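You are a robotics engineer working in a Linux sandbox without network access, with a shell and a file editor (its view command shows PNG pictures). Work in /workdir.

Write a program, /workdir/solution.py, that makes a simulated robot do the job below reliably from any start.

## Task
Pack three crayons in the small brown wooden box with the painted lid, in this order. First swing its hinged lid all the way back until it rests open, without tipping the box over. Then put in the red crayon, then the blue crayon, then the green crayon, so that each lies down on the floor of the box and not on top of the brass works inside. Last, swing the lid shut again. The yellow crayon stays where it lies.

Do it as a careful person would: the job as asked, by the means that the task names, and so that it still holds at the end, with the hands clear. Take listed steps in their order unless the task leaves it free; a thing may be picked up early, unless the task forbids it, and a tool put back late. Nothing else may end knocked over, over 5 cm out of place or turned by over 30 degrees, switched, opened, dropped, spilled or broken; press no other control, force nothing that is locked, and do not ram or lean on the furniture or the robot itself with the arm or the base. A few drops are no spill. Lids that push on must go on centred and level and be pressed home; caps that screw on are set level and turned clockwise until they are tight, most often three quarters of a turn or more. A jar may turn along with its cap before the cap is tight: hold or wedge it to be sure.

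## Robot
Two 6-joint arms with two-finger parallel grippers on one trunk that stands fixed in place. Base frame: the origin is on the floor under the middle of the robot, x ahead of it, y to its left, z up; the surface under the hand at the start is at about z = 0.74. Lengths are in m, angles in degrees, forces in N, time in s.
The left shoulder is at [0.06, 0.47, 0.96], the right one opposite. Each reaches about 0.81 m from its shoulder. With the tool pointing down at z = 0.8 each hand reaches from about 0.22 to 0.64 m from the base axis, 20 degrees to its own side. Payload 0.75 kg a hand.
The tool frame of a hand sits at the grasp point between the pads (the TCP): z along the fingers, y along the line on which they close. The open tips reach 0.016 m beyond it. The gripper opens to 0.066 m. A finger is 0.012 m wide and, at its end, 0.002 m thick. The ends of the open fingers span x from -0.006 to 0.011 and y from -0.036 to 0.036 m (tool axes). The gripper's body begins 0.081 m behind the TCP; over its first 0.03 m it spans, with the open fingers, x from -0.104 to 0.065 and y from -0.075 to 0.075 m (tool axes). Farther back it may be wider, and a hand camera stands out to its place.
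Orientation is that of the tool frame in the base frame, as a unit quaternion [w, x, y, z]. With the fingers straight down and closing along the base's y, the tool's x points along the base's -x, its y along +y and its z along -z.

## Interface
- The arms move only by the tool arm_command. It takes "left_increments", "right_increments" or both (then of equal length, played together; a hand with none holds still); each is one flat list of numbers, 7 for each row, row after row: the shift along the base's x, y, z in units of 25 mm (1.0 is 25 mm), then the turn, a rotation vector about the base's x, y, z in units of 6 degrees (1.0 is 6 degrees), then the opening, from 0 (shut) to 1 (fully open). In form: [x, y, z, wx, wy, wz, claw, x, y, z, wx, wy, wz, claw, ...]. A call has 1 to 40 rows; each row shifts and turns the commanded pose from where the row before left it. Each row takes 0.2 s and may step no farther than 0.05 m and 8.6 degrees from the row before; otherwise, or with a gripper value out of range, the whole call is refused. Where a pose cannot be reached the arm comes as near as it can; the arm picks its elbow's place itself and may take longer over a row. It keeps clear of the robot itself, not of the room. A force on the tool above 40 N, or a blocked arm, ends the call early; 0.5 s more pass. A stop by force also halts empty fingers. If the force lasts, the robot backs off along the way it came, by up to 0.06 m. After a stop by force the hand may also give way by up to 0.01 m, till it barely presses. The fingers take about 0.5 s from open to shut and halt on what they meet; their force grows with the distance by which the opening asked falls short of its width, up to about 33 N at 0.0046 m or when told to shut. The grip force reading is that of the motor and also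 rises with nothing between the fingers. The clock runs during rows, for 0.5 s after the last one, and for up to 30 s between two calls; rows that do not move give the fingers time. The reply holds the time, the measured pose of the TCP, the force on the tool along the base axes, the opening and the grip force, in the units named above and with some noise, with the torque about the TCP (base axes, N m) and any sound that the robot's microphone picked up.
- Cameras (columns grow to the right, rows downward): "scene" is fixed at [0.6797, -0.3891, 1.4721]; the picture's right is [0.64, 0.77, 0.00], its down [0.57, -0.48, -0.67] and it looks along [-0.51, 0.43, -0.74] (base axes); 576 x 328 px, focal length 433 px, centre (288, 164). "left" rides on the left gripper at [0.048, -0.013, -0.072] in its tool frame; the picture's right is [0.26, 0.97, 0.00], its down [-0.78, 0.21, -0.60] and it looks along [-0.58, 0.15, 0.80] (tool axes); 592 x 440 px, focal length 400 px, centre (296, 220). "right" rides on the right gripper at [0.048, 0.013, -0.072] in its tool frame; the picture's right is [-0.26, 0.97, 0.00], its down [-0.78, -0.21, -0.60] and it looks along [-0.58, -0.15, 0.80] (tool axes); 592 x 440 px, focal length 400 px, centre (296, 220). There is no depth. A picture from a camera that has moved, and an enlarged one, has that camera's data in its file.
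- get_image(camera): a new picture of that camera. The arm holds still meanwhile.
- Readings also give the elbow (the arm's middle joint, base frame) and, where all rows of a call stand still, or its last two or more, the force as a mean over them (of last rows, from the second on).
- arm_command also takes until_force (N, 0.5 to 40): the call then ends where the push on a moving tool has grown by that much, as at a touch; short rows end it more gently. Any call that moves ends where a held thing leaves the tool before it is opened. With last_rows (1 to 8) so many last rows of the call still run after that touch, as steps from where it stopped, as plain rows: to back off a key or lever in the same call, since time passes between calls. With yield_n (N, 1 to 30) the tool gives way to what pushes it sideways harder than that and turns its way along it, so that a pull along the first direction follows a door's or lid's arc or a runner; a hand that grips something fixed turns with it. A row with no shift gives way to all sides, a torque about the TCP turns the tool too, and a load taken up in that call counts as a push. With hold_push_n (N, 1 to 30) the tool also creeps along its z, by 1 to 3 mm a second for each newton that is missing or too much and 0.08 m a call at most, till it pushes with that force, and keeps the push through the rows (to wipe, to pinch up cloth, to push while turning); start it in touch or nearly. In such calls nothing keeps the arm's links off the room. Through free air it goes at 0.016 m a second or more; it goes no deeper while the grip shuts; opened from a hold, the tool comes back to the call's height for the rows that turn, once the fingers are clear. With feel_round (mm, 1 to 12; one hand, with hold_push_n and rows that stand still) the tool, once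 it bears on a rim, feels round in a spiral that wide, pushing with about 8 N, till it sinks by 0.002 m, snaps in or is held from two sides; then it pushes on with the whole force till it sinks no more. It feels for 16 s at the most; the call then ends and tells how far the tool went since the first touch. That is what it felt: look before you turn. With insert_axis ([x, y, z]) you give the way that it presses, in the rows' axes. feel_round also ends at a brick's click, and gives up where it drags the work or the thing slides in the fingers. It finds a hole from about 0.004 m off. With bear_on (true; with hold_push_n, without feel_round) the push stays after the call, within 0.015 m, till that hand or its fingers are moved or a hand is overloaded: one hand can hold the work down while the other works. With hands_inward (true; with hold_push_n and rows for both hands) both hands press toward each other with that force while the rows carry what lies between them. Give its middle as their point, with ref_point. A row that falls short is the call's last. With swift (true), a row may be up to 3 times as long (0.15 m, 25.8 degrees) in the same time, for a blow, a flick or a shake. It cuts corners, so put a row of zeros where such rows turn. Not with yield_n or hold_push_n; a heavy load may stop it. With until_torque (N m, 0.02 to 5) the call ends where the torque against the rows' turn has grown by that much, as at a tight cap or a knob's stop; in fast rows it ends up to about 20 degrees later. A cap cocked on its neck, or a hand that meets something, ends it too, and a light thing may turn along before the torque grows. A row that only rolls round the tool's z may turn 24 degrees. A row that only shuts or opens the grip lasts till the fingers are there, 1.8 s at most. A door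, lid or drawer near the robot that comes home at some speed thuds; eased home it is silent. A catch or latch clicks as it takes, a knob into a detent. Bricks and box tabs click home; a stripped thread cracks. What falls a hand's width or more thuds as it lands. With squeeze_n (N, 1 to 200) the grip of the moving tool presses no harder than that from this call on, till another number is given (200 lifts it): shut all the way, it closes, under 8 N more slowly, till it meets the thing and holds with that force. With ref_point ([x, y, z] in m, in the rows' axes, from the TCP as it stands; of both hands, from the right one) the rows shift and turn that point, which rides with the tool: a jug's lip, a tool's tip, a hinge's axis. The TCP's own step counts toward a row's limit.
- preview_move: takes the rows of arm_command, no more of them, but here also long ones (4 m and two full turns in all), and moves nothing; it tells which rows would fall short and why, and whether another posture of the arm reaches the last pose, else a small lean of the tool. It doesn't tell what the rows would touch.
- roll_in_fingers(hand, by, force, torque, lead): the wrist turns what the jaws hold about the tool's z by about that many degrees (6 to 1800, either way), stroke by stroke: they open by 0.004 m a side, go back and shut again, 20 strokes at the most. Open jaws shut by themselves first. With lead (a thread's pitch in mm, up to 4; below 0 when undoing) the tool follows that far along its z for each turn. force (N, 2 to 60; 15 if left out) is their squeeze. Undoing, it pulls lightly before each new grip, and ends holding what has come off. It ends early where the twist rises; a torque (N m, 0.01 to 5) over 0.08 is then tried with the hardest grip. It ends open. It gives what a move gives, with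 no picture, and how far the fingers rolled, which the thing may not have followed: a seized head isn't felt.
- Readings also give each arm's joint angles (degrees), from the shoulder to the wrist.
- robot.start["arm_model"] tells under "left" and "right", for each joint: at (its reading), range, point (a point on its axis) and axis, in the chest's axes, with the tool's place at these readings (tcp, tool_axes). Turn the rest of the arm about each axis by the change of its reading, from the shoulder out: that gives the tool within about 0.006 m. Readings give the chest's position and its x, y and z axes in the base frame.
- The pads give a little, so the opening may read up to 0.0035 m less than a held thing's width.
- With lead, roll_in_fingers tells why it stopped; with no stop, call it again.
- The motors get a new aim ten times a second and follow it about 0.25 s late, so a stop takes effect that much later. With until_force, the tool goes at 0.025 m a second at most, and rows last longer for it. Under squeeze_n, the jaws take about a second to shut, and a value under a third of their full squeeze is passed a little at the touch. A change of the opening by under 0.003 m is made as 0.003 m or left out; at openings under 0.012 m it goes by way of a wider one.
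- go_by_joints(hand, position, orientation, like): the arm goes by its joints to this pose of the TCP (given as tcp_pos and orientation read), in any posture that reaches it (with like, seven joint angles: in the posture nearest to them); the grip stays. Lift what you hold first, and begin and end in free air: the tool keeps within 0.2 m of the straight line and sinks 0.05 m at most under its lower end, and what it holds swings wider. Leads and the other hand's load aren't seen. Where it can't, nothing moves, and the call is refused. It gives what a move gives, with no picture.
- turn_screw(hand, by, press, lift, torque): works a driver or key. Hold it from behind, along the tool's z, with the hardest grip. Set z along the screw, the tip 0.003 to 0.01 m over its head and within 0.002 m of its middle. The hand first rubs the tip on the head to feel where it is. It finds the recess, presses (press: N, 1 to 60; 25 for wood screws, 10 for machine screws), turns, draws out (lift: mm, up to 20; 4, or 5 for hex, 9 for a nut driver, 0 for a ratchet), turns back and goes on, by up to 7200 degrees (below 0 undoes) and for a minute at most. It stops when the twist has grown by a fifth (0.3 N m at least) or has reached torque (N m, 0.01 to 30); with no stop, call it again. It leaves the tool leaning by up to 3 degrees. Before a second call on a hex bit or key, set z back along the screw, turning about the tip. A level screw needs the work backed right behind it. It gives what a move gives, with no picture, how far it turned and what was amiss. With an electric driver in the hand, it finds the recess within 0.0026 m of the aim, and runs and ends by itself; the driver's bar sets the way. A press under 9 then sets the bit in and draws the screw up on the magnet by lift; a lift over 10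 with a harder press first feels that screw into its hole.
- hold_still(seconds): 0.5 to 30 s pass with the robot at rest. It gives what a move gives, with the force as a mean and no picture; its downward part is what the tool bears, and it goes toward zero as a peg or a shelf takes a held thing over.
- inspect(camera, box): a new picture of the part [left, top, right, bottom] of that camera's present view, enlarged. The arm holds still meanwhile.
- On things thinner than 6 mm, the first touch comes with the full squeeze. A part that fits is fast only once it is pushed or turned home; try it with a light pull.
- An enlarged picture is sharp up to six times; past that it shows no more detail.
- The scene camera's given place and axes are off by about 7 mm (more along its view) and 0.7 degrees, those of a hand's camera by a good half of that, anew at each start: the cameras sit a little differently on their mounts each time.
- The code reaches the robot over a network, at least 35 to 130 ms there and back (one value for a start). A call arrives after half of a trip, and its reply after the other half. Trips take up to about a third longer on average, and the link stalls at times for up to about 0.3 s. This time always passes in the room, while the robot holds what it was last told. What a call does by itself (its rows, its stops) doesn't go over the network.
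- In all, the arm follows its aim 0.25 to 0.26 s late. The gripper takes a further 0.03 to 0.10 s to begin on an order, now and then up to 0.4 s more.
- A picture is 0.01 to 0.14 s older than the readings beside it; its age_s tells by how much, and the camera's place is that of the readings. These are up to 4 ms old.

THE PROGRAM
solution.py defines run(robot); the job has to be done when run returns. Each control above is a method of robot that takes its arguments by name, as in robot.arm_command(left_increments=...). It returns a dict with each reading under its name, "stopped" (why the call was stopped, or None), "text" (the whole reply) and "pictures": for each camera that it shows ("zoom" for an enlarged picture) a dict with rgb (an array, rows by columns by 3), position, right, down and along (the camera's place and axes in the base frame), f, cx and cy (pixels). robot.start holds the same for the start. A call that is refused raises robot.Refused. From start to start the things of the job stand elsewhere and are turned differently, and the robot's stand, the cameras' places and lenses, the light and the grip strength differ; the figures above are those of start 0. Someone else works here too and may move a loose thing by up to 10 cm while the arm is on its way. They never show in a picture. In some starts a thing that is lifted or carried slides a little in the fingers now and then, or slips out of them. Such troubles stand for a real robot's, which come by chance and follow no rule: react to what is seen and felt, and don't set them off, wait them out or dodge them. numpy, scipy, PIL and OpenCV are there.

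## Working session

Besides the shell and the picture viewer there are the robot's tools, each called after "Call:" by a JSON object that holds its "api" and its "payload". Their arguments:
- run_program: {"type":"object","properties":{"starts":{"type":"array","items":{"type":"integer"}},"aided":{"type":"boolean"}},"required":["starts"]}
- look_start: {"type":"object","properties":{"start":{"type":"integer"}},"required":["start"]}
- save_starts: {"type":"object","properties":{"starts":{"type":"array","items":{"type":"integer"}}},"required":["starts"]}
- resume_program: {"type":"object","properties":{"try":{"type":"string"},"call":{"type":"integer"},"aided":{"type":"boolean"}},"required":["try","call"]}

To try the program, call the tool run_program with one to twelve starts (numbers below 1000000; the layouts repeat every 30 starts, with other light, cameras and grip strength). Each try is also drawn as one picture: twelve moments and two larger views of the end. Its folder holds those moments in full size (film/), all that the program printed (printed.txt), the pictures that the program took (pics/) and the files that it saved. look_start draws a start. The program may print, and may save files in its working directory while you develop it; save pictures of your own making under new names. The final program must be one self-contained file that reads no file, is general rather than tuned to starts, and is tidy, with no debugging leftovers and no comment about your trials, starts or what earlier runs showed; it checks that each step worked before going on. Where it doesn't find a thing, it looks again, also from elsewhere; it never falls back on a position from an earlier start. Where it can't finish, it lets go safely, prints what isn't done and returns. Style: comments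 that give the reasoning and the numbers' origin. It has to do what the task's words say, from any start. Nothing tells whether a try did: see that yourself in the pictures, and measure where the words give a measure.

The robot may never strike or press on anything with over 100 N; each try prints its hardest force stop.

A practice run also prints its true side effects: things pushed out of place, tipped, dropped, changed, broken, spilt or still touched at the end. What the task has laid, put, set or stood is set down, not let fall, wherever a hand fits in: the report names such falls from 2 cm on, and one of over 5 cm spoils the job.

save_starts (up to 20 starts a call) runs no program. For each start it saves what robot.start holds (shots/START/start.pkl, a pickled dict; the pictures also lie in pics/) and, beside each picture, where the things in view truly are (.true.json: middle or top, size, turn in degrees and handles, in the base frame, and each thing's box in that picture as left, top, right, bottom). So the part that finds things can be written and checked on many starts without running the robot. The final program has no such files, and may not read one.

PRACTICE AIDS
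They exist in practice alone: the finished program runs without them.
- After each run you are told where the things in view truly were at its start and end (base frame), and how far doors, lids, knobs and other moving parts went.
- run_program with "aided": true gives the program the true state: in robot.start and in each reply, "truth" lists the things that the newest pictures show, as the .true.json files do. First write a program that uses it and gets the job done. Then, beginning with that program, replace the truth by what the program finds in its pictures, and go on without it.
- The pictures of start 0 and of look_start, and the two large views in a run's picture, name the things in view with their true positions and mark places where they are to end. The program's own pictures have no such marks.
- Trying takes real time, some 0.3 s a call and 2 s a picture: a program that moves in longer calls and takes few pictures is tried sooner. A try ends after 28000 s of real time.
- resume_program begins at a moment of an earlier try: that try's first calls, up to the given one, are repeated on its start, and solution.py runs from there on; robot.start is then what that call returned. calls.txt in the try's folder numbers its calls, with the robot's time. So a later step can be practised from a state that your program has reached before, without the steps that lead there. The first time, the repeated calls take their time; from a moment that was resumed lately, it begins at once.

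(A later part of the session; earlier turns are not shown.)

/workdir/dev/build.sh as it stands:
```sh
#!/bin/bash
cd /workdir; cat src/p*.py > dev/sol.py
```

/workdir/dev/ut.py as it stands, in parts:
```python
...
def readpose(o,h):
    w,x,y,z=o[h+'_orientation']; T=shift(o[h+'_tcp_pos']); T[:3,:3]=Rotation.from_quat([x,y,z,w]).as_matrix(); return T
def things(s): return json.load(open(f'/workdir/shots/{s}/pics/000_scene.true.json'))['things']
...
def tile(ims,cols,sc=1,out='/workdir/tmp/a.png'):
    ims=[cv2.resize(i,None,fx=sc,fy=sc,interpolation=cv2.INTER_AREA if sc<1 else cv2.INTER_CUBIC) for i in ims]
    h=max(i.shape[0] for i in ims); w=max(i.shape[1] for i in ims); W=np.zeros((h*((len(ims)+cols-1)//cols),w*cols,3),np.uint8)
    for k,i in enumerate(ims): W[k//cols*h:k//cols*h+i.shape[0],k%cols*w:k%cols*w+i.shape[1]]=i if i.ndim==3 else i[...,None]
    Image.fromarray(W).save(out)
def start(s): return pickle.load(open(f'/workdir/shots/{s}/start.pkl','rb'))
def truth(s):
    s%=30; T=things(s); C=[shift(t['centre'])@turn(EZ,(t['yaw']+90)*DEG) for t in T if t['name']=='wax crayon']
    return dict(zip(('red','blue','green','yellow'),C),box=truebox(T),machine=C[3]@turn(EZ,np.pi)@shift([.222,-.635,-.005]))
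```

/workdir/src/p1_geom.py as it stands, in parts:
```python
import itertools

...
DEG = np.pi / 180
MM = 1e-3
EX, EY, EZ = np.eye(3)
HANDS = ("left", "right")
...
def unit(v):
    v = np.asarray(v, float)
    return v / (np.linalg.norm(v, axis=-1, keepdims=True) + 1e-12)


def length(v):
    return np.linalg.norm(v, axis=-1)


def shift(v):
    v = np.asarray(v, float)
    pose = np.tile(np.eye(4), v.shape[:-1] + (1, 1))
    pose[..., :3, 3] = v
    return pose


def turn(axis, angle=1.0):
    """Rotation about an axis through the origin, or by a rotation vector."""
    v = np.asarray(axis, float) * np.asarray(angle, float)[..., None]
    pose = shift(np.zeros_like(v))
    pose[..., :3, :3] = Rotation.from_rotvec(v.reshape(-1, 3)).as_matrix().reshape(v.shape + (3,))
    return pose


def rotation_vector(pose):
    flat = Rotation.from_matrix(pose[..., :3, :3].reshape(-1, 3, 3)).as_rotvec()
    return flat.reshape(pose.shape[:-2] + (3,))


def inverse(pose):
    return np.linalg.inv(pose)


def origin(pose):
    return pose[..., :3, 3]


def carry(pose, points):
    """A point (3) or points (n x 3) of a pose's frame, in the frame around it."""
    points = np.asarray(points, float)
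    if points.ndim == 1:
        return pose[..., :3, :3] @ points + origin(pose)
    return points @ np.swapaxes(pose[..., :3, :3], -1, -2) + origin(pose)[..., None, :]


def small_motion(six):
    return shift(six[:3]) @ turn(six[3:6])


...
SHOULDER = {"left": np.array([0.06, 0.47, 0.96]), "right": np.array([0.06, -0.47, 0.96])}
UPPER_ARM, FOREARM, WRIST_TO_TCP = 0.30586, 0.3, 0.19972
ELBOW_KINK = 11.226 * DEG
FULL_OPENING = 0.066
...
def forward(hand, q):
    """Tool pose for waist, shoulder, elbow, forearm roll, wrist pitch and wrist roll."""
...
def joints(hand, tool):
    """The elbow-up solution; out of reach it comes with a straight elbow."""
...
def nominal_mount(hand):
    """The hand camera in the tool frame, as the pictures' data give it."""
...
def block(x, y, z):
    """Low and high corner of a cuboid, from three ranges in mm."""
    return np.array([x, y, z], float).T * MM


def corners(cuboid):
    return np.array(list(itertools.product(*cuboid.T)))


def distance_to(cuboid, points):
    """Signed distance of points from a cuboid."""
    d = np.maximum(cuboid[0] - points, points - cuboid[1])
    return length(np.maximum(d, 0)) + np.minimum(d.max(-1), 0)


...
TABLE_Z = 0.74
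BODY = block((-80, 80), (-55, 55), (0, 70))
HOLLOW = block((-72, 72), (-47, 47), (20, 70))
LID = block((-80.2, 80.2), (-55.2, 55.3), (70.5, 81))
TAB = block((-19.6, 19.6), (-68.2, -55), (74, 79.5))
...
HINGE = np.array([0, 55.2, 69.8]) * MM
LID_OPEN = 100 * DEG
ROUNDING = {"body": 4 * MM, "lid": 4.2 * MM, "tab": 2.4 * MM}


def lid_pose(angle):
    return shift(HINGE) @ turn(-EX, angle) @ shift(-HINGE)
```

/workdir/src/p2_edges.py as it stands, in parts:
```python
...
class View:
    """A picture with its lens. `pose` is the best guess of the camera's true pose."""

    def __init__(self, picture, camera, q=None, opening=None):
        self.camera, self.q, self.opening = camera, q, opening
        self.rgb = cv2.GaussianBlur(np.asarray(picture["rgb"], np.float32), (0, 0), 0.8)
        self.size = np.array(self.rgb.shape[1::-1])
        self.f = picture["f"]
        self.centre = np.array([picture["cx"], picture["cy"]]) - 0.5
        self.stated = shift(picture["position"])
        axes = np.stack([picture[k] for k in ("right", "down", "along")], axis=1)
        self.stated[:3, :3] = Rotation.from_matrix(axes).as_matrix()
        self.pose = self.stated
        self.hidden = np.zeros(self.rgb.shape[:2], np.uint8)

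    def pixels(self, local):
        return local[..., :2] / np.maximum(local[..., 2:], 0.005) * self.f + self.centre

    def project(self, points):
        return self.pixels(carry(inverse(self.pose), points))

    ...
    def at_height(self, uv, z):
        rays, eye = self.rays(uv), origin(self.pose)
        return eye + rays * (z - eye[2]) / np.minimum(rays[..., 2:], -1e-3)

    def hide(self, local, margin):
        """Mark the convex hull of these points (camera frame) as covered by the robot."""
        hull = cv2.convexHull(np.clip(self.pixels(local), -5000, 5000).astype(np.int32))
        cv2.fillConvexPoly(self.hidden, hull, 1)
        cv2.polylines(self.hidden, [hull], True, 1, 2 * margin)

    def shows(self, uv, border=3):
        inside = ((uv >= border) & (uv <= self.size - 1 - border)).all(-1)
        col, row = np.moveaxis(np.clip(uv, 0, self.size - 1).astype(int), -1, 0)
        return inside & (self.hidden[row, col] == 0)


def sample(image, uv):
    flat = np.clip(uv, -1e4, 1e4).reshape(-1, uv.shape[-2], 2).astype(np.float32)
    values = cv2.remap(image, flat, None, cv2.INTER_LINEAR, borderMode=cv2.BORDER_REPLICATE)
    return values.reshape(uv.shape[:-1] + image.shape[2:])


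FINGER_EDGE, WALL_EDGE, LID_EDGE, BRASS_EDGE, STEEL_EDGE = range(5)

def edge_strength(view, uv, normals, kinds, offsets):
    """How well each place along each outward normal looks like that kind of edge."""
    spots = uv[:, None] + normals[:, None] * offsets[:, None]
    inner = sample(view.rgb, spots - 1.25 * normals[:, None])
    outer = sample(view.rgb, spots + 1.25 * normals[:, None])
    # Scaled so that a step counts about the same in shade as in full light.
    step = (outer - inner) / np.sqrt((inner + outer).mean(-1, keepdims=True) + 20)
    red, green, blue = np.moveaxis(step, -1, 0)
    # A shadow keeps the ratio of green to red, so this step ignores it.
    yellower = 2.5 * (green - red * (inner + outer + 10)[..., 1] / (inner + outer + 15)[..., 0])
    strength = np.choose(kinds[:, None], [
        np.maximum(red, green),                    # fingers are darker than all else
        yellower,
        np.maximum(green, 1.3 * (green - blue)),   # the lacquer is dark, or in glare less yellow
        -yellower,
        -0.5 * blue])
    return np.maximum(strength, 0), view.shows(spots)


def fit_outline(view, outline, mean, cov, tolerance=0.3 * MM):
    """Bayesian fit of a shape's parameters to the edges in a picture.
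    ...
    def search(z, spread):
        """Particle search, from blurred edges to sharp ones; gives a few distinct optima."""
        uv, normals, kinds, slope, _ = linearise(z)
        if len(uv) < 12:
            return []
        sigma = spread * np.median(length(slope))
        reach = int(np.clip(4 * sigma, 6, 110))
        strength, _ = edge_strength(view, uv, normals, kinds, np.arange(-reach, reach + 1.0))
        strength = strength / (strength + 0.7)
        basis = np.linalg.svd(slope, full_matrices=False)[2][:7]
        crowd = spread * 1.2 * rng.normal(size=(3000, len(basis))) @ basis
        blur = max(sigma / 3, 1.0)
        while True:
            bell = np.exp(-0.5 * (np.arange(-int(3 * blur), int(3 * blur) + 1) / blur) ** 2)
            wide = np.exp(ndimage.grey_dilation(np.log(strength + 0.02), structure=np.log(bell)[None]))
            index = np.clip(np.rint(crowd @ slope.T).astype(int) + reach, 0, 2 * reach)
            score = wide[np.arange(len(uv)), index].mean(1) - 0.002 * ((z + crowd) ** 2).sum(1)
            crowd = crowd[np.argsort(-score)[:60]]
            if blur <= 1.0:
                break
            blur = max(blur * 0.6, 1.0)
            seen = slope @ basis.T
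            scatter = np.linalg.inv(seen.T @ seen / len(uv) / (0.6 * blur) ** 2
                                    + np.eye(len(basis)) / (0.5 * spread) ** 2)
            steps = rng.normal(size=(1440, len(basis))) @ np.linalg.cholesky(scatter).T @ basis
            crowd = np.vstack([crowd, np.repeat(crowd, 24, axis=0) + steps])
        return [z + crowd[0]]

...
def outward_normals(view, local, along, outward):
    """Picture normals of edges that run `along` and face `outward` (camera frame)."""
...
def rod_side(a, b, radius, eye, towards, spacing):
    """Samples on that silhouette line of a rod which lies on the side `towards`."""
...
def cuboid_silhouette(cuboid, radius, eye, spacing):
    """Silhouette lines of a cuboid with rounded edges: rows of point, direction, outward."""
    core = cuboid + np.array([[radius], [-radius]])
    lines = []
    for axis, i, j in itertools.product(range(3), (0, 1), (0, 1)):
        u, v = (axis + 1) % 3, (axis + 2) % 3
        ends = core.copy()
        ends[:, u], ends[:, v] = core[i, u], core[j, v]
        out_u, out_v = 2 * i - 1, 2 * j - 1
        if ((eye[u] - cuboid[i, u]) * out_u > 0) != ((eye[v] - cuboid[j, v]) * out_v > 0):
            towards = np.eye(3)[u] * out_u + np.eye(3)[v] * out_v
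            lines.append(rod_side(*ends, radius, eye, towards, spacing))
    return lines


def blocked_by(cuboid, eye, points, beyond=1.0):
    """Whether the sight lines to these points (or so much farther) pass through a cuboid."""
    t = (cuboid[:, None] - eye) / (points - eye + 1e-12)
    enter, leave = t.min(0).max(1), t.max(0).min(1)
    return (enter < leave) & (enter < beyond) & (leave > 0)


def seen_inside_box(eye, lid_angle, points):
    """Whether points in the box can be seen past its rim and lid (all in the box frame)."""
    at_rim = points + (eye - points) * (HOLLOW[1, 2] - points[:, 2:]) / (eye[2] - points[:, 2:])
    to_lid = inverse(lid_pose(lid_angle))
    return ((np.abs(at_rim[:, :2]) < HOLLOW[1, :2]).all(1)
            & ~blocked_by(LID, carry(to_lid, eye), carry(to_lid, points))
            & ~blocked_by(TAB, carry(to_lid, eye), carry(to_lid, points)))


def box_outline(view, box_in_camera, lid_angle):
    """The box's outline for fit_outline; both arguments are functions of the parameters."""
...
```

View /workdir/tmp/a.png

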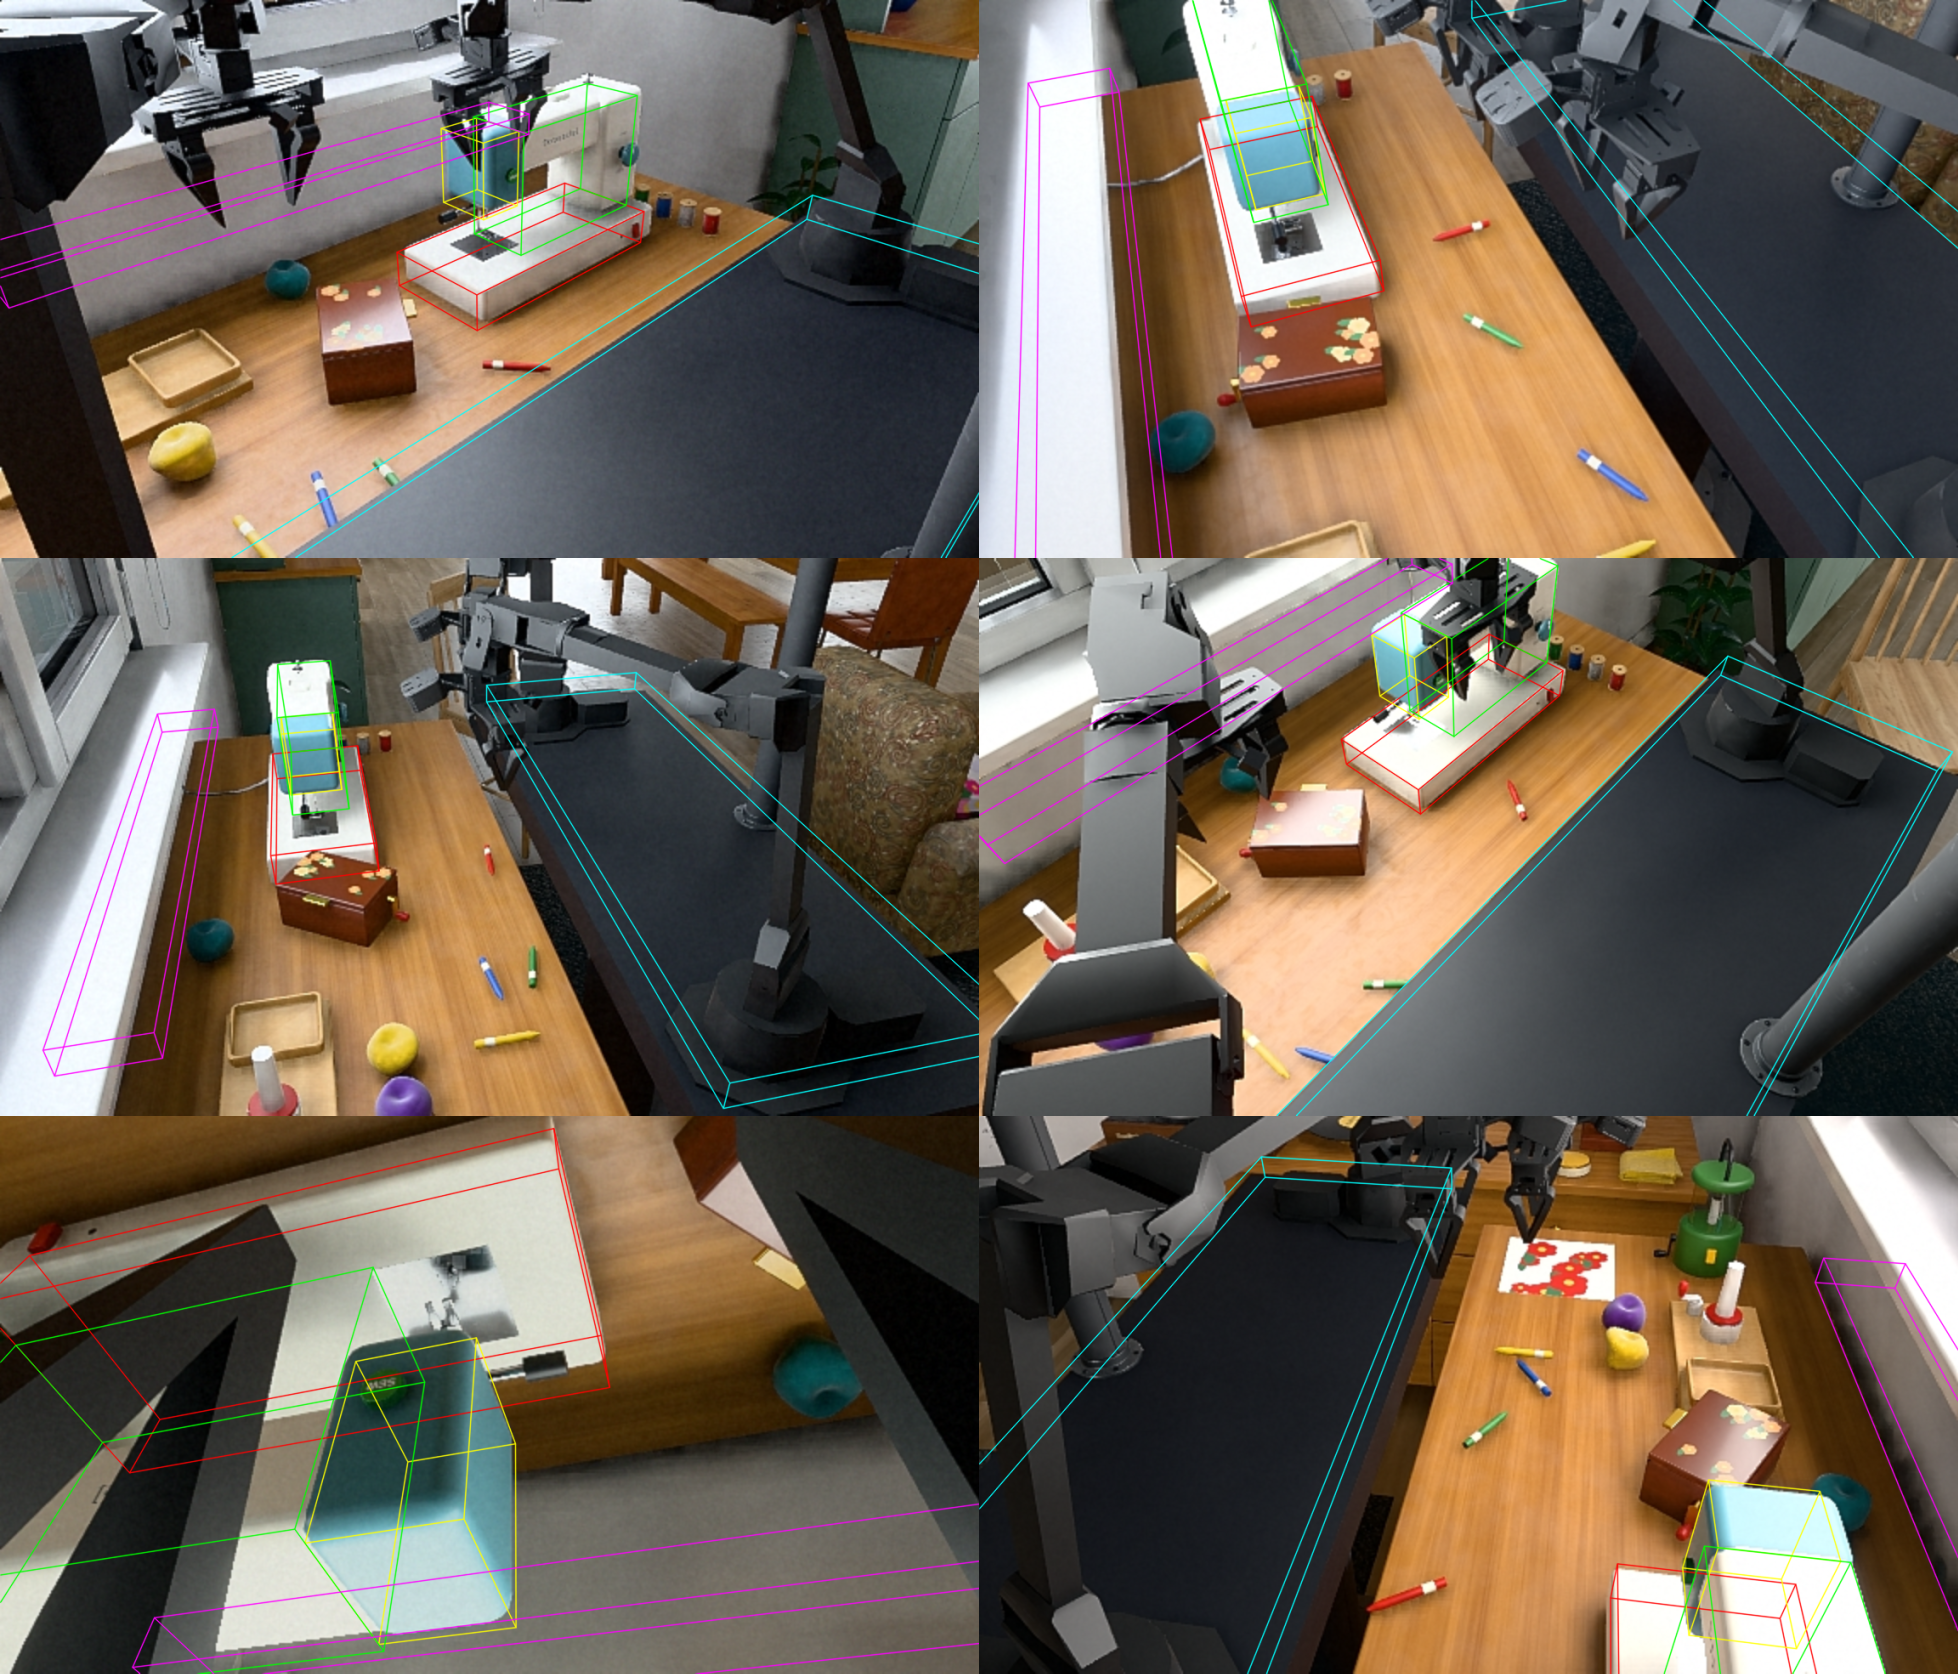

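```bash
cd /workdir && python - <<'E'
s=open('src/p1_geom.py').read()
s=s.replace('''def lid_pose(angle):
    return shift(HINGE) @ turn(-EX, angle) @ shift(-HINGE)
''','''# Crayon frame: origin in its middle, x towards the point.
CRAYON_HALF, CRAYON_RADIUS, CONE_START = 45 * MM, 5 * MM, 31 * MM
BAND = np.array([-31.8, -17.8]) * MM

# The sewing machine, from the table under its middle with y towards its blue head.
MACHINE_BED = block((-90, 90), (-200, 205), (0, 60))
MACHINE_HEAD = block((-45, 45), (73, 145), (135, 255))
MACHINE_FRAME = block((-55, 55), (-200, 145), (60, 265))
MACHINE_LEVER = block((5, 35), (120, 185), (110, 140))

# The robot's own deck (base frame), and a finger from its pad's plane outward (tool frame).
DECK = block((-250, 185), (-620, 620), (780, 835))
FINGER_END = np.array([(8, 0, 16), (-1.8, 0, 16), (8, 2, 16), (-1.8, 2, 16)]) * MM
FINGER_WAIST = np.array([(24, 2, -44), (-23, 5, -44), (20.2, 27.8, -44), (-18, 27.8, -44)]) * MM
FINGER_ROOT = np.array([(26, 8, -60), (-23, 8, -81), (26, 38, -62), (-18, 42, -81)]) * MM


def lid_pose(angle):
    return shift(HINGE) @ turn(-EX, angle) @ shift(-HINGE)


def on_table(place):
    """The pose for x, y and a turn about the vertical."""
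    return shift(place * [1, 1, 0] + TABLE_Z * EZ) @ turn(EZ, place[..., 2])


def crayon_pose(place):
    """The pose for x, y, z, the heading of the point and how far it dips."""
    return shift(place[..., :3]) @ turn(EZ, place[..., 3]) @ turn(EY, place[..., 4])


def crayon_place(pose):
    x, y, z = pose[:3, 0]
    return np.array([*origin(pose), np.arctan2(y, x), np.arctan2(-z, np.hypot(x, y))])


def along_crayon(millimetres):
    return np.outer(millimetres, MM * EX)


def both_fingers(points, opening):
    return [(points + opening / 2 * EY) * [1, side, 1] for side in (-1, 1)]


def gripper_spheres(hand):
    """Centres and radii that cover the gripper behind its fingers (tool frame)."""
    rail = [(x, y, -96, 16) for x in (-8, 20) for y in (-47, -24, 0, 24, 47)]
    rail += [(x, y, z, 2) for x in (-18, 30) for y in (-60, 60) for z in (-83, -110)]
    cameras = [(54, -14 if hand == "left" else 14, -81, 13), (-76, 0, -112, 31), (-42, 0, -125, 25)]
    wrist = [(0, 0, -135, 34), (0, 0, -168, 36), (-32, 0, -172, 30), (0, 0, -200, 38)]
    return np.array(rail + cameras + wrist) * MM


def elbow(hand, q):
    reach, rise = np.sin(q[..., 1] + ELBOW_KINK), np.cos(q[..., 1] + ELBOW_KINK)
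    return SHOULDER[hand] + UPPER_ARM * np.stack(
        [reach * np.cos(q[..., 0]), reach * np.sin(q[..., 0]), rise], axis=-1)


def optimise(score, crowd, spread, rounds=6, bounds=(-np.inf, np.inf), keep=24, brood=16):
    """The best of a crowd of candidates that is bred on with ever smaller steps, and its score."""
    rng = np.random.default_rng(len(crowd))
    values = score(crowd)
    for k in range(rounds):
        best = np.argsort(-values)[:keep]
        young = np.repeat(crowd[best], brood, axis=0)
        young = np.clip(young + rng.normal(size=young.shape) * spread * 0.65 ** k, *bounds)
        crowd, values = np.vstack([crowd[best], young]), np.hstack([values[best], score(young)])
    return crowd[values.argmax()], values.max()


def scatter(low, high, count):
    return np.random.default_rng(count).uniform(low, high, (count, len(low)))
''').replace('2.4 * MM}\n\n\n# Crayon','2.4 * MM}\n\n# Crayon')
s=s.replace('''def distance_to(''','''def grown(cuboid, by):
    return cuboid + np.array([[-by], [by]])


def lattice(cuboid, counts):
    return np.array(list(itertools.product(*map(np.linspace, *cuboid, counts))))


def distance_to(''')
open('src/p1_geom.py','w').write(s)

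s=open('src/p2_edges.py').read()
s=s.replace('''    def __init__(self, picture, camera, q=None, opening=None):
        self.camera, self.q, self.opening = camera, q, opening
''','''    def __init__(self, picture, camera, q=None):
        self.camera, self.q, self.shades = camera, q, {}
''')
s=s.replace("FINGER_EDGE, WALL_EDGE, LID_EDGE, BRASS_EDGE, STEEL_EDGE = range(5)",'''FINGER_EDGE, WALL_EDGE, LID_EDGE, BRASS_EDGE, STEEL_EDGE, BAND_EDGE = range(6)
WAX_EDGE = {"red": 6, "green": 7, "blue": 8}''')
s=s.replace('''    strength = np.choose(kinds''','''    purer = 12 * (inner / (inner.sum(-1, keepdims=True) + 15) - outer / (outer.sum(-1, keepdims=True) + 15))
    strength = np.choose(kinds''').replace('''        -0.5 * blue])''','''        -0.5 * blue,
        -0.3 * (red + green + blue),
        *np.moveaxis(purer, -1, 0)])''')
s=s.replace('''    t = (cuboid[:, None] - eye) / (points - eye + 1e-12)
    enter, leave = t.min(0).max(1), t.max(0).min(1)
''','''    low, high = ((corner - eye) / (points - eye + 1e-12) for corner in cuboid)
    enter, leave = np.minimum(low, high).max(-1), np.maximum(low, high).min(-1)
''')
s=s.replace("points[:, 2:]) / (eye[2] - points[:, 2:])","points[..., 2:]) / (eye[2] - points[..., 2:])").replace("(np.abs(at_rim[:, :2]) < HOLLOW[1, :2]).all(1)","((np.abs(at_rim[..., :2]) < HOLLOW[1, :2] + MM).all(-1) | (points[..., 2] > HOLLOW[1, 2]))")
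s=s.replace("core = cuboid + np.array([[radius], [-radius]])","core = grown(cuboid, -radius)").replace("scatter = np.linalg.inv(seen","leeway = np.linalg.inv(seen").replace("cholesky(scatter)","cholesky(leeway)").replace("                                    + np.eye(len(basis))","                                   + np.eye(len(basis))")
s+='''

def rigid_outline(view, in_camera, edges, seen=lambda x, points: True):
    """An outline for fit_outline; edges(eye) lists the kind and the samples of each line."""

    def outline(x):
        pose = in_camera(x)
        rows = np.vstack([np.hstack([line, np.tile([kind, min(0.5, 3 / len(line))], (len(line), 1))])
                          for kind, line in edges(origin(inverse(pose)))])
        local = carry(pose, rows[:, :3])
        keep = view.shows(view.pixels(local), 4) & (local[:, 2] > 0.03) & seen(x, rows[:, :3])
        rows = rows[keep]
        normals = outward_normals(view, local[keep], rows[:, 3:6] @ pose[:3, :3].T,
                                  rows[:, 6:9] @ pose[:3, :3].T)
        return lambda y: carry(in_camera(y), rows[:, :3]), normals, rows[:, 9].astype(int), rows[:, 10]

    return outline


def finger_edges(eye):
    """The three edges of each fully open finger that its camera sees against the room."""
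    lines = np.array([[(8.4, 2.86, 14), (15.14, 17.05, -19), (0, 1000, 0)],
                      [(6.5, 0, 16), (-0.3, 0, 16), (0, 0, 1000)],
                      [(-2.5, 0.2, 14), (-15.92, 3.84, -24), (0, -1000, 0)]]) * MM
    for (a, b, outward), side in itertools.product(lines, (-1, 1)):
        a, b = ((end + FULL_OPENING / 2 * EY) * [1, side, 1] for end in (a, b))
        yield FINGER_EDGE, rod_side(a, b, 0, eye, outward * [1, side, 1], length(b - a) / 14.5)


def crayon_edges(colour, eye):
    """A crayon's flanks, its cone, the rim of its blunt end and the borders of its paper band."""
    facing, wax = unit(eye * [0, 1, 1]), WAX_EDGE[colour]
    across = np.cross(EX, facing)
    for side in (across, -across):
        for a, b in ((-CRAYON_HALF + 2 * MM, BAND[0] - 2 * MM), (BAND[1] + 3 * MM, CONE_START - 2 * MM)):
            yield wax, rod_side(a * EX, b * EX, CRAYON_RADIUS, eye, side, 2 * MM)
        yield wax, rod_side(34 * MM * EX + 4 * MM * side, 44 * MM * EX + 1.2 * MM * side,
                            0, eye, side, 2 * MM)
    arc = unit(facing + np.outer(np.linspace(-0.7, 0.7, 7), across))
    rim = -1 if eye[0] < -CRAYON_HALF else 1
    for kind, x, way, half in ((BAND_EDGE, BAND[0], -1, 1), (BAND_EDGE, BAND[1], 1, 1),
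                               (wax, -CRAYON_HALF, -1, 0.9 * rim)):
        yield kind, np.hstack([x * EX + half * CRAYON_RADIUS * arc, np.cross(EX, arc),
                               np.tile(way * EX, (len(arc), 1))])
'''
open('src/p2_edges.py','w').write(s)
E
cat > src/p3_find.py <<'E'


# ---------------------------------------------------------------------------
# Finding things by their colours
# ---------------------------------------------------------------------------

# Range of hue in degrees and least saturation. The table's hue is 27 to 34 in any
# light, that of the box 15 to 20, or about 0 where the window glares on it.
SHADES = {"lacquer": (-30, 23.5, 0.07), "table": (23, 43, 0.2), "brass": (41, 68, 0.12),
          "red": (-20, 10, 0.45), "blue": (200, 250, 0.3), "green": (80, 165, 0.25),
          "yellow": (41, 64, 0.45), "enamel": (160, 212, 0.09)}


def ramp(x, low, high):
    return np.clip((x - low) / (high - low), 0, 1)


def shade_map(view, name):
    """How much each pixel has that shade, from 0 to 1; "pale" is the log of the least channel."""
    if name not in view.shades:
        hue, saturation, value = cv2.split(cv2.cvtColor(view.rgb, cv2.COLOR_RGB2HSV))
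        if name == "pale":
            shade = np.log(view.rgb.min(-1) + 10)
        elif name == "white":
            shade = ramp(saturation, 0.33, 0.2) * ramp(value, 60, 100)
        else:
            low, high, least = SHADES[name]
            inside = (high - low) / 2 - np.abs((hue - (low + high) / 2 + 180) % 360 - 180)
            shade = (ramp(inside, -2.5, 2.5) * ramp(saturation, 0.7 * least, 1.3 * least)
                     * ramp(saturation * value, 4, 12))
        view.shades[name] = shade.astype(np.float32)
    return view.shades[name]


def evidence(view, name, points, chance, counts=True):
    """Mean excess of a shade over chance at these points; unseen points say nothing."""
    uv = view.project(points)
    return ((sample(shade_map(view, name), uv) - chance) * (view.shows(uv, 1) & counts)).mean(-1)


def halo(view, poses, name, cuboid, gap):
    """Evidence of a shade just outside a cuboid's silhouette."""
    outer = grown(cuboid, gap)
    points = lattice(outer, (5, 5, 3))
    points = points[(np.isclose(points, outer[0]) | np.isclose(points, outer[1])).sum(1) >= 2]
    eyes = carry(inverse(poses), origin(view.pose))[:, None]
    return evidence(view, name, carry(poses, points), 0.1, ~blocked_by(grown(cuboid, gap / 3), eyes, points))


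def find_machine(views):
    """The pose of the sewing machine, the one tall thing next to the work, or None."""
    head = lattice(grown(MACHINE_HEAD, -10 * MM), (3, 3, 3))
    white = np.vstack([lattice(block((-75, 75), (-180, 190), (60, 60)), (2, 8, 1)),
                       lattice(block((-25, 25), (-170, 30), (230, 230)), (2, 4, 1))])

    def score(places):
        poses = on_table(places)
        return sum(evidence(view, "enamel", carry(poses, head), 0.3)
                   - halo(view, poses, "enamel", MACHINE_HEAD, 20 * MM)
                   + 0.7 * evidence(view, "white", carry(poses, white), 0.6)
                   - 0.7 * evidence(view, "table", carry(poses, white), 0)
                   + 0.5 * halo(view, poses, "table", MACHINE_BED, 25 * MM) for view in views)

    place, value = optimise(score, scatter([0.3, -0.8, -np.pi], [0.9, 0.8, np.pi], 8000),
                            [0.04, 0.04, 0.3], rounds=7, keep=40)
    return on_table(place) if value > 0.55 else None


def find_box(views, lid_angle):
    """The box's most likely x, y and turn, and its score (0.25 or more for a clear find)."""
    body = lattice(grown(BODY, -6 * MM), (5, 4, 2))
    body = body[(np.abs(body[:, :2]) > 0.8 * BODY[1, :2]).any(1)]
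    lid = lattice(block((-72, 72), (-47, 47), (80, 80)), (6, 4, 1))

    def score(places):
        poses = on_table(places)
        lids = poses @ lid_pose(lid_angle)
        wood = np.concatenate([carry(poses, body), carry(lids, lid)], axis=1)
        around = BODY if lid_angle > 20 * DEG else np.array([BODY[0], LID[1]])
        return sum(evidence(view, "lacquer", wood, 0.35) - 0.5 * evidence(view, "red", wood, 0)
                   - halo(view, poses, "lacquer", around, 12 * MM)
                   + 0.1 * tab_evidence(view, lids) for view in views)

    return optimise(score, scatter([0.2, -0.5, -np.pi], [0.85, 0.5, np.pi], 5000),
                    [0.02, 0.02, 0.4], rounds=7, keep=40)


def tab_evidence(view, lids):
    return evidence(view, "brass", carry(lids, lattice(grown(TAB, -2.5 * MM), (6, 3, 1)) + 2 * MM * EZ), 0.3)


def crayon_score(view, colour, poses, seen=None):
    """How much a picture looks like a crayon in each of these poses: 1 at best, 0 if unseen."""
    wax = along_crayon([-42, -37, -13, -6, 1, 8, 15, 22, 29, 35, 40])
    band = along_crayon([-28, -25, -22])
    axis = carry(poses, np.vstack([wax, band, along_crayon([-53, -60, 52, 59])]))
    across = unit(np.cross(poses[:, :3, 0], origin(poses) - origin(view.pose)))[:, None]
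    flanks = [axis[:, 1:12:2] + side * 11 * MM * across for side in (-1, 1)]
    points = np.concatenate([axis, *flanks], axis=1)
    uv = view.project(points)
    shown = view.shows(uv, 1) & (seen(points) if seen else True)
    shade, pale = sample(shade_map(view, colour), uv), sample(shade_map(view, "pale"), uv)
    on_wax, on_band, outside = slice(0, 11), slice(11, 14), slice(14, None)
    wax_pale = (pale * shown)[:, on_wax].sum(1) / np.maximum(shown[:, on_wax].sum(1), 1)
    paper = ramp(pale[:, on_band] - wax_pale[:, None], 0.2, 1.0) * (1 - 0.5 * shade[:, on_band])
    coloured = ((shade - 0.35) * shown)[:, on_wax].mean(1)
    return (coloured + np.clip(coloured, 0, 0.5) * ((paper - 0.3) * shown[:, on_band]).mean(1)
            - 0.8 * (shade * shown)[:, outside].mean(1))


def find_crayon_on_table(view, colour):
    """The place (as for crayon_pose) and score of the best match within the arms' reach."""
    rows, columns = np.nonzero((shade_map(view, colour) > 0.5) & (view.hidden == 0))
    spots = view.at_height(np.stack([columns, rows], axis=1), TABLE_Z + CRAYON_RADIUS)
    spots = spots[distance_to(block((150, 800), (-600, 600), (0, 1000)), spots) < 0]
    if len(spots) < 8:
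        return None, 0.0
    # One seed for each 6 mm of table, so that a near blotch cannot crowd out a far crayon.
    spots = spots[np.unique(np.rint(spots / (6 * MM)), axis=0, return_index=True)[1]]
    spots = spots[::1 + len(spots) // 1200]
    seeds = np.array([[*spot, heading, 0] for spot in spots for heading in np.arange(24) * 15 * DEG])
    return optimise(lambda places: crayon_score(view, colour, crayon_pose(places)), seeds,
                    [4 * MM, 4 * MM, 0, 7 * DEG, 0], keep=60)
E
cat > src/p4_belief.py <<'E'


# ---------------------------------------------------------------------------
# One Kalman estimate of the cameras' and arms' errors and of where things are
# ---------------------------------------------------------------------------

# What is left of an arm's error after constant joint offsets; it fades over
# about this much joint travel.
STRAY = np.array([1.5 * MM] * 3 + [0.35 * DEG] * 3)
STRAY_TRAVEL = 60 * DEG


class Belief:
    def __init__(self):
        # The spreads are those that the robot's description gives.
        spreads = {"scene": [7 * MM, 7 * MM, 12 * MM] + [0.6 * DEG] * 3,
                   "box": [0] * 3, "lid": [0], "crayon": [0] * 5}
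        for hand in HANDS:
            spreads[hand, "mount"] = [4 * MM] * 3 + [0.35 * DEG] * 3
            spreads[hand, "joints"] = np.array([1, 1, 1.2, 2.5, 2.5, 3]) * DEG
            spreads[hand, "stray"] = STRAY
        ends = np.cumsum([len(spread) for spread in spreads.values()])
        self.part = {name: slice(end - len(spreads[name]), end) for name, end in zip(spreads, ends)}
        self.mean = np.zeros(ends[-1])
        self.cov = np.diag(np.concatenate(list(spreads.values())) ** 2)
        self.last_q = {}

    def get(self, name, x=None):
        return (self.mean if x is None else x)[self.part[name]]

    def reset(self, name, value, spread):
        part = self.part[name]
        self.mean[part], self.cov[part], self.cov[:, part] = value, 0, 0
        self.loosen(name, spread)

    def loosen(self, name, spread):
        self.cov[self.part[name], self.part[name]] += np.diag(np.square(spread))

    def copy(self):
        return copy.deepcopy(self)

    def arm_moved(self, hand, q):
        kept = np.exp(-length(q - self.last_q.get(hand, q)) / STRAY_TRAVEL)
        part, self.last_q[hand] = self.part[hand, "stray"], q
        self.mean[part] *= kept
        self.cov[part] *= kept
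        self.cov[:, part] *= kept
        self.loosen((hand, "stray"), STRAY * np.sqrt(1 - kept ** 2))

    def tool(self, hand, q, x=None):
        """Where the tool truly is at these joint readings."""
        return forward(hand, q + self.get((hand, "joints"), x)) @ small_motion(self.get((hand, "stray"), x))

    def readings(self, hand, tool):
        """The joint readings at which the tool truly is in this pose."""
        stray = small_motion(self.get((hand, "stray")))
        return joints(hand, tool @ inverse(stray)) - self.get((hand, "joints"))

    def mount(self, hand, x=None):
        return nominal_mount(hand) @ small_motion(self.get((hand, "mount"), x))

    def camera(self, view, x=None):
        if view.camera == "scene":
            return view.stated @ small_motion(self.get("scene", x))
        return self.tool(view.camera, view.q, x) @ self.mount(view.camera, x)

    def box(self, x=None):
        return on_table(self.get("box", x))

    def lid(self, x=None):
        return self.get("lid", x)[0]

    def absorb(self, view, outline, tolerance=0.3 * MM, least=0.5):
        """Update from a picture if enough of the outline fits; gives the share that does."""
        mean, cov, share, count = fit_outline(view, outline, self.mean, self.cov, tolerance)
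        if share < least or count < 15:
            return 0.0
        self.mean, self.cov = mean, cov
        return share

    def see_fingers(self, view):
        outline = rigid_outline(view, lambda x: inverse(self.mount(view.camera, x)), finger_edges)
        return self.absorb(view, outline, 0.05 * MM, 0.6)

    def see_box(self, view):
        return self.absorb(view, box_outline(view, lambda x: inverse(self.camera(view, x)) @ self.box(x),
                                             self.lid), 0.45 * MM)

    def see_crayon(self, view, colour, frame=lambda x: np.eye(4), seen=None):
        """The crayon's place counts in the given frame; seen tells which base points show."""
        def pose(x):
            return frame(x) @ crayon_pose(self.get("crayon", x))

        return self.absorb(view, rigid_outline(
            view, lambda x: inverse(self.camera(view, x)) @ pose(x), lambda eye: crayon_edges(colour, eye),
            lambda x, points: seen(carry(pose(x), points)) if seen else True), 0.4 * MM, 0.4)


def mask_fingers(view, mount, opening):
    for finger in both_fingers(np.vstack([FINGER_END, FINGER_WAIST, FINGER_ROOT]), opening):
        view.hide(carry(inverse(mount), finger), 3)


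def mask_robot(view, postures):
    """Mark what the deck and the arms (hand: joint angles) cover in a scene picture."""
    to_camera, cube = inverse(view.pose), corners(block((-1, 1), (-1, 1), (-1, 1))) / MM

    def cover(points):
        local = carry(to_camera, points)
        if (local[:, 2] > 0.05).any():
            view.hide(local[local[:, 2] > 0.05], 2)

    cover(lattice(DECK, (8, 20, 2)))
    for hand, q in postures.items():
        tool = forward(hand, q)
        for finger in both_fingers(np.vstack([FINGER_END, FINGER_ROOT]), FULL_OPENING):
            cover(carry(tool, np.vstack([finger, finger * [1, 0, 1]])))
        for *centre, radius in gripper_spheres(hand):
            cover(carry(tool, centre + 0.85 * radius * cube))
        for end in (SHOULDER[hand], carry(tool, -WRIST_TO_TCP * EZ)):
            cover(np.vstack([spot + 25 * MM * cube for spot in np.linspace(end, elbow(hand, q), 6)]))
E
sed -i 's/^import itertools/import copy\nimport itertools/' src/p1_geom.py; dev/build.sh; cd dev; cat > t_find.py <<'E'
from ut import *
E=pickle.load(open('/workdir/tmp/mounts.pkl','rb'))
def err(A,B,sym=False):
    if A is None: return 'None'
    D=inverse(B)@A; a=rotation_vector(D)[2]/DEG
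    return f'{length(origin(D)[:2])*1000:.0f}/{a:.0f}'
oo=sol.optimise; last=[0]
def o2(*a,**k): r=oo(*a,**k); last[0]=r[1]; return r
sol.optimise=o2
ims=[]
for s in eval(sys.argv[1]):
    st=start(s); tr=truth(s); B=Belief(); Q={h:joints(h,readpose(st,h)) for h in HANDS}; V=[]; o=f'{s:2d}'; t=time.time()
    for h in HANDS:
        v=View(st['pictures'][h],h,Q[h]); q=B.see_fingers(v); mask_fingers(v,B.mount(h),.066); v.pose=B.camera(v); V.append(v)
        o+=f' {q:.2f}'+(f"({length(origin(B.mount(h))-E[s,h][:3]-[.0482,-.0128 if h=='left' else .0128,-.0722])*1000:.1f})" if s<30 else '')
    v=View(st['pictures']['scene'],'scene'); mask_robot(v,Q); V.append(v)
    o+=f" M {err(find_machine(V),tr['machine'])} {last[0]:.2f}"
    p,q=find_box(V,0); o+=f" B {err(on_table(p),tr['box'])} {q:.2f}"
    p,q=find_box(V[2:],0); o+=f" Bs {err(on_table(p),tr['box'])} {q:.2f}"
    for c in('red','blue','green','yellow'):
        p,q=find_crayon_on_table(v,c); o+=f" {c[0]} {err(None if p is None else crayon_pose(p),tr[c])} {q:.2f}"
    print(o,f'{time.time()-t:.0f}s')
    if s in(0,8,26): ims+=[(x.rgb+x.hidden[...,None]*[0,0,90]).clip(0,255).astype(np.uint8) for x in V]
if ims: tile(ims,3,.7)
E
python t_find.py 'range(30)'
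```

```text
 0 0.99(0.3) 0.99(0.3) M 28/3 1.21 B 424/-79 0.04 Bs 30/-4 0.23 r 10/-1 0.92 b 15/0 0.83 g 11/0 0.80 y 16/-1 0.98 2s
 1 0.88(0.1) 0.99(0.2) M 3/-3 1.80 B 3/-3 0.48 Bs 5/2 0.41 r 5/-2 0.88 b 1/1 0.86 g 3/1 0.82 y 5/3 0.39 2s
 2 0.99(0.3) 0.97(0.2) M 17/4 1.72 B 11/10 0.67 Bs 16/-2 0.54 r 13/-1 0.80 b 9/-0 1.00 g 8/0 0.91 y 306/-68 0.18 2sTraceback (most recent call last):
  File "/workdir/dev/t_find.py", line 12, in <module>
    st=start(s); tr=truth(s); B=Belief(); Q={h:joints(h,readpose(st,h)) for h in HANDS}; V=[]; o=f'{s:2d}'; t=time.time()
                    ~~~~~^^^
  File "/workdir/dev/ut.py", line 27, in truth
    return dict(zip(('red','blue','green','yellow'),C),box=truebox(T),machine=C[3]@turn(EZ,np.pi)@shift([.222,-.635,-.005]))
                                                                              ~^^^
IndexError: list index out of range
```

```bash
cd /workdir/dev && python - <<'E'
s=open('ut.py').read()
s=s.replace("s%=30; T=things(s);","s%=30; T=things(s)\n    if s==3: T=[t for t in json.load(open('/workdir/shots/3/pics/000_right.true.json'))['things'] if t['name']=='wax crayon'][:1]+T\n   ")
open('ut.py','w').write(s)
s=open('t_find.py').read()
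s=s.replace("ims+=[(x.rgb+x.hidden[...,None]*[0,0,90]).clip(0,255).astype(np.uint8) for x in V]","ims+=[(x.rgb+x.hidden[...,None]*[0,0,90]).clip(0,255).astype(np.uint8) for x in V[1:]]+[(np.dstack([shade_map(x,n) for n in('lacquer','red','brass')])*255).astype(np.uint8) for x in V[1:]]").replace("tile(ims,3,.7)","tile(ims,4,.7)")
open('t_find.py','w').write(s)
E
python t_find.py 'range(30)'
```

```text
 0 0.99(0.3) 0.99(0.3) M 28/3 1.21 B 424/-79 0.04 Bs 30/-4 0.23 r 10/-1 0.92 b 15/0 0.83 g 11/0 0.80 y 16/-1 0.98 2s
 1 0.88(0.1) 0.99(0.2) M 3/-3 1.80 B 3/-3 0.48 Bs 5/2 0.41 r 5/-2 0.88 b 1/1 0.86 g 3/1 0.82 y 5/3 0.39 2s
 2 0.99(0.3) 0.97(0.2) M 17/4 1.72 B 11/10 0.67 Bs 16/-2 0.54 r 13/-1 0.80 b 9/-0 1.00 g 8/0 0.91 y 306/-68 0.18 2s
 3 1.00(0.2) 0.68(0.2) M 1016/-151 0.93 B 5/1 0.42 Bs 5/2 0.42 r 5/-3 0.85 b 354/177 0.26 g 205/-105 0.77 y 288/-151 0.63 2s
 4 0.94(0.2) 1.00(0.3) M 10/3 1.23 B 10/-0 0.77 Bs 11/1 0.42 r 10/-1 0.97 b 16/0 0.51 g 9/-1 0.76 y 483/-104 0.55 2s
 5 0.95(0.2) 1.00(0.2) M 2/-1 1.86 B 33/-150 0.27 Bs 10/-3 0.30 r 10/-1 0.59 b 4/1 0.81 g 5/0 0.98 y 5/-2 0.43 2s
 6 1.00(0.1) 1.00(0.1) M 26/-10 1.77 B 9/-93 0.13 Bs 38/-95 0.33 r 7/-0 1.00 b 6/0 0.83 g 7/1 0.99 y 5/-1 0.38 2s
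 7 0.85(0.2) 0.99(0.2) M 28/-6 1.88 B 10/-0 0.58 Bs 10/-0 0.44 r 19/-1 0.87 b 16/1 1.00 g 20/-1 0.99 y 317/-168 0.47 2s
 8 0.93(0.3) 0.98(0.3) M 13/-8 1.24 B 12/-180 0.57 Bs 17/4 0.46 r 17/-2 0.92 b 13/-2 0.59 g 476/25 0.43 y 188/-69 0.63 2s
 9 0.96(0.2) 0.96(0.2) M 27/-16 0.89 B 7/1 0.41 Bs 1/1 0.43 r 6/-0 1.00 b 8/-3 0.87 g 606/138 0.69 y 6/-1 0.99 2s
10 1.00(0.3) 1.00(0.2) M 14/-4 1.94 B 5/174 0.42 Bs 1/-0 0.46 r 6/0 0.89 b 4/3 1.00 g 5/2 0.99 y 1/0 1.00 2s
11 0.97(0.2) 1.00(0.2) M 15/-8 1.56 B 9/-1 0.55 Bs 11/-2 0.44 r 678/17 0.73 b 10/-1 0.75 g 9/2 0.86 y 8/-0 0.86 2s
12 0.90(0.2) 0.95(7.1) M 14/-6 0.80 B 10/-2 0.61 Bs 8/0 0.54 r 4/-1 0.57 b 4/1 0.96 g 4/2 0.91 y 2/1 0.98 2s
13 1.00(0.3) 0.99(0.2) M 15/-4 1.07 B 25/-179 0.70 Bs 13/1 0.47 r 15/-1 0.94 b 17/-2 1.00 g 18/-0 0.89 y 14/-1 0.98 2s
14 0.97(0.3) 0.99(0.4) M 19/4 1.13 B 26/1 0.47 Bs 24/1 0.42 r 25/1 0.97 b 23/-5 0.75 g 22/-0 0.68 y 25/0 0.78 2s
15 0.88(0.6) 0.96(0.1) M 34/0 1.47 B 54/92 0.42 Bs 22/3 0.36 r 11/1 0.88 b 6/2 0.82 g 10/2 0.85 y 255/78 0.26 2s
16 0.91(0.2) 0.96(0.1) M 6/-4 1.89 B 4/-1 0.49 Bs 10/-5 0.45 r 17/1 0.84 b 16/-1 0.82 g 17/-1 0.68 y 15/-2 0.40 2s
17 1.00(0.3) 0.99(0.2) M 11/-6 1.90 B 11/-9 0.39 Bs 7/-9 0.28 r 7/-1 0.70 b 4/-3 0.83 g 5/1 0.94 y 532/-140 0.37 2s
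18 1.00(0.3) 0.91(0.2) M 4/-2 1.48 B 2/1 0.66 Bs 7/0 0.45 r 9/-1 0.57 b 11/0 0.89 g 11/2 0.84 y 10/1 0.67 2s
19 0.89(0.4) 0.87(7.8) M 8/-4 1.93 B 450/-107 0.25 Bs 14/1 0.49 r 18/-0 0.74 b 17/-0 0.77 g 17/2 0.75 y 16/1 0.86 2s
20 1.00(0.2) 1.00(0.2) M 16/-5 1.31 B 10/2 0.46 Bs 9/3 0.41 r 9/1 0.86 b 9/2 0.93 g 9/0 0.75 y 16/0 0.77 2s
21 0.89(0.3) 0.99(0.2) M 23/-0 1.75 B 20/-131 0.40 Bs 25/-133 0.37 r 519/179 0.48 b 6/0 0.77 g 9/1 0.76 y 13/0 1.00 2s
22 0.93(0.2) 0.98(0.3) M 42/-4 1.44 B 26/175 0.56 Bs 20/-2 0.55 r 19/1 0.65 b 26/-1 0.86 g 20/-1 0.73 y 21/4 0.73 2s
23 0.99(0.1) 1.00(0.3) M 25/-2 0.97 B 13/-1 0.67 Bs 13/1 0.46 r 15/1 0.95 b 17/2 0.75 g 24/1 0.97 y 24/2 0.97 2s
24 0.94(0.1) 0.99(0.3) M 14/-0 1.57 B 528/-162 0.07 Bs 5/12 0.16 r 9/-0 0.90 b 10/-0 1.00 g 7/-1 1.00 y 11/-0 0.69 2s
25 1.00(0.1) 1.00(0.3) M 8/-1 1.76 B 22/-116 0.61 Bs 10/17 0.36 r 9/3 0.92 b 7/2 1.00 g 9/1 0.80 y 424/-49 0.31 2s
26 0.92(0.1) 0.95(0.2) M 7/-5 1.62 B 9/-7 0.39 Bs 10/-1 0.32 r 7/0 0.60 b 931/98 0.42 g 826/-85 0.40 y 981/-55 0.51 2s
27 1.00(0.2) 0.99(0.3) M 18/8 0.91 B 7/-174 0.47 Bs 21/-138 0.14 r 726/-62 0.71 b 2/2 0.82 g 4/1 0.80 y 2/-1 0.98 2s
28 0.99(0.3) 1.00(0.2) M 14/-7 1.68 B 5/-4 0.48 Bs 2/-2 0.41 r 2/0 0.92 b 4/0 0.82 g 4/0 0.81 y 3/-0 0.98 2s
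29 0.93(7.3) 1.00(0.2) M 19/1 1.92 B 14/2 0.56 Bs 18/-141 0.24 r 4/1 0.89 b 7/-0 0.80 g 3/-1 0.88 y 363/-44 0.33 2s
```

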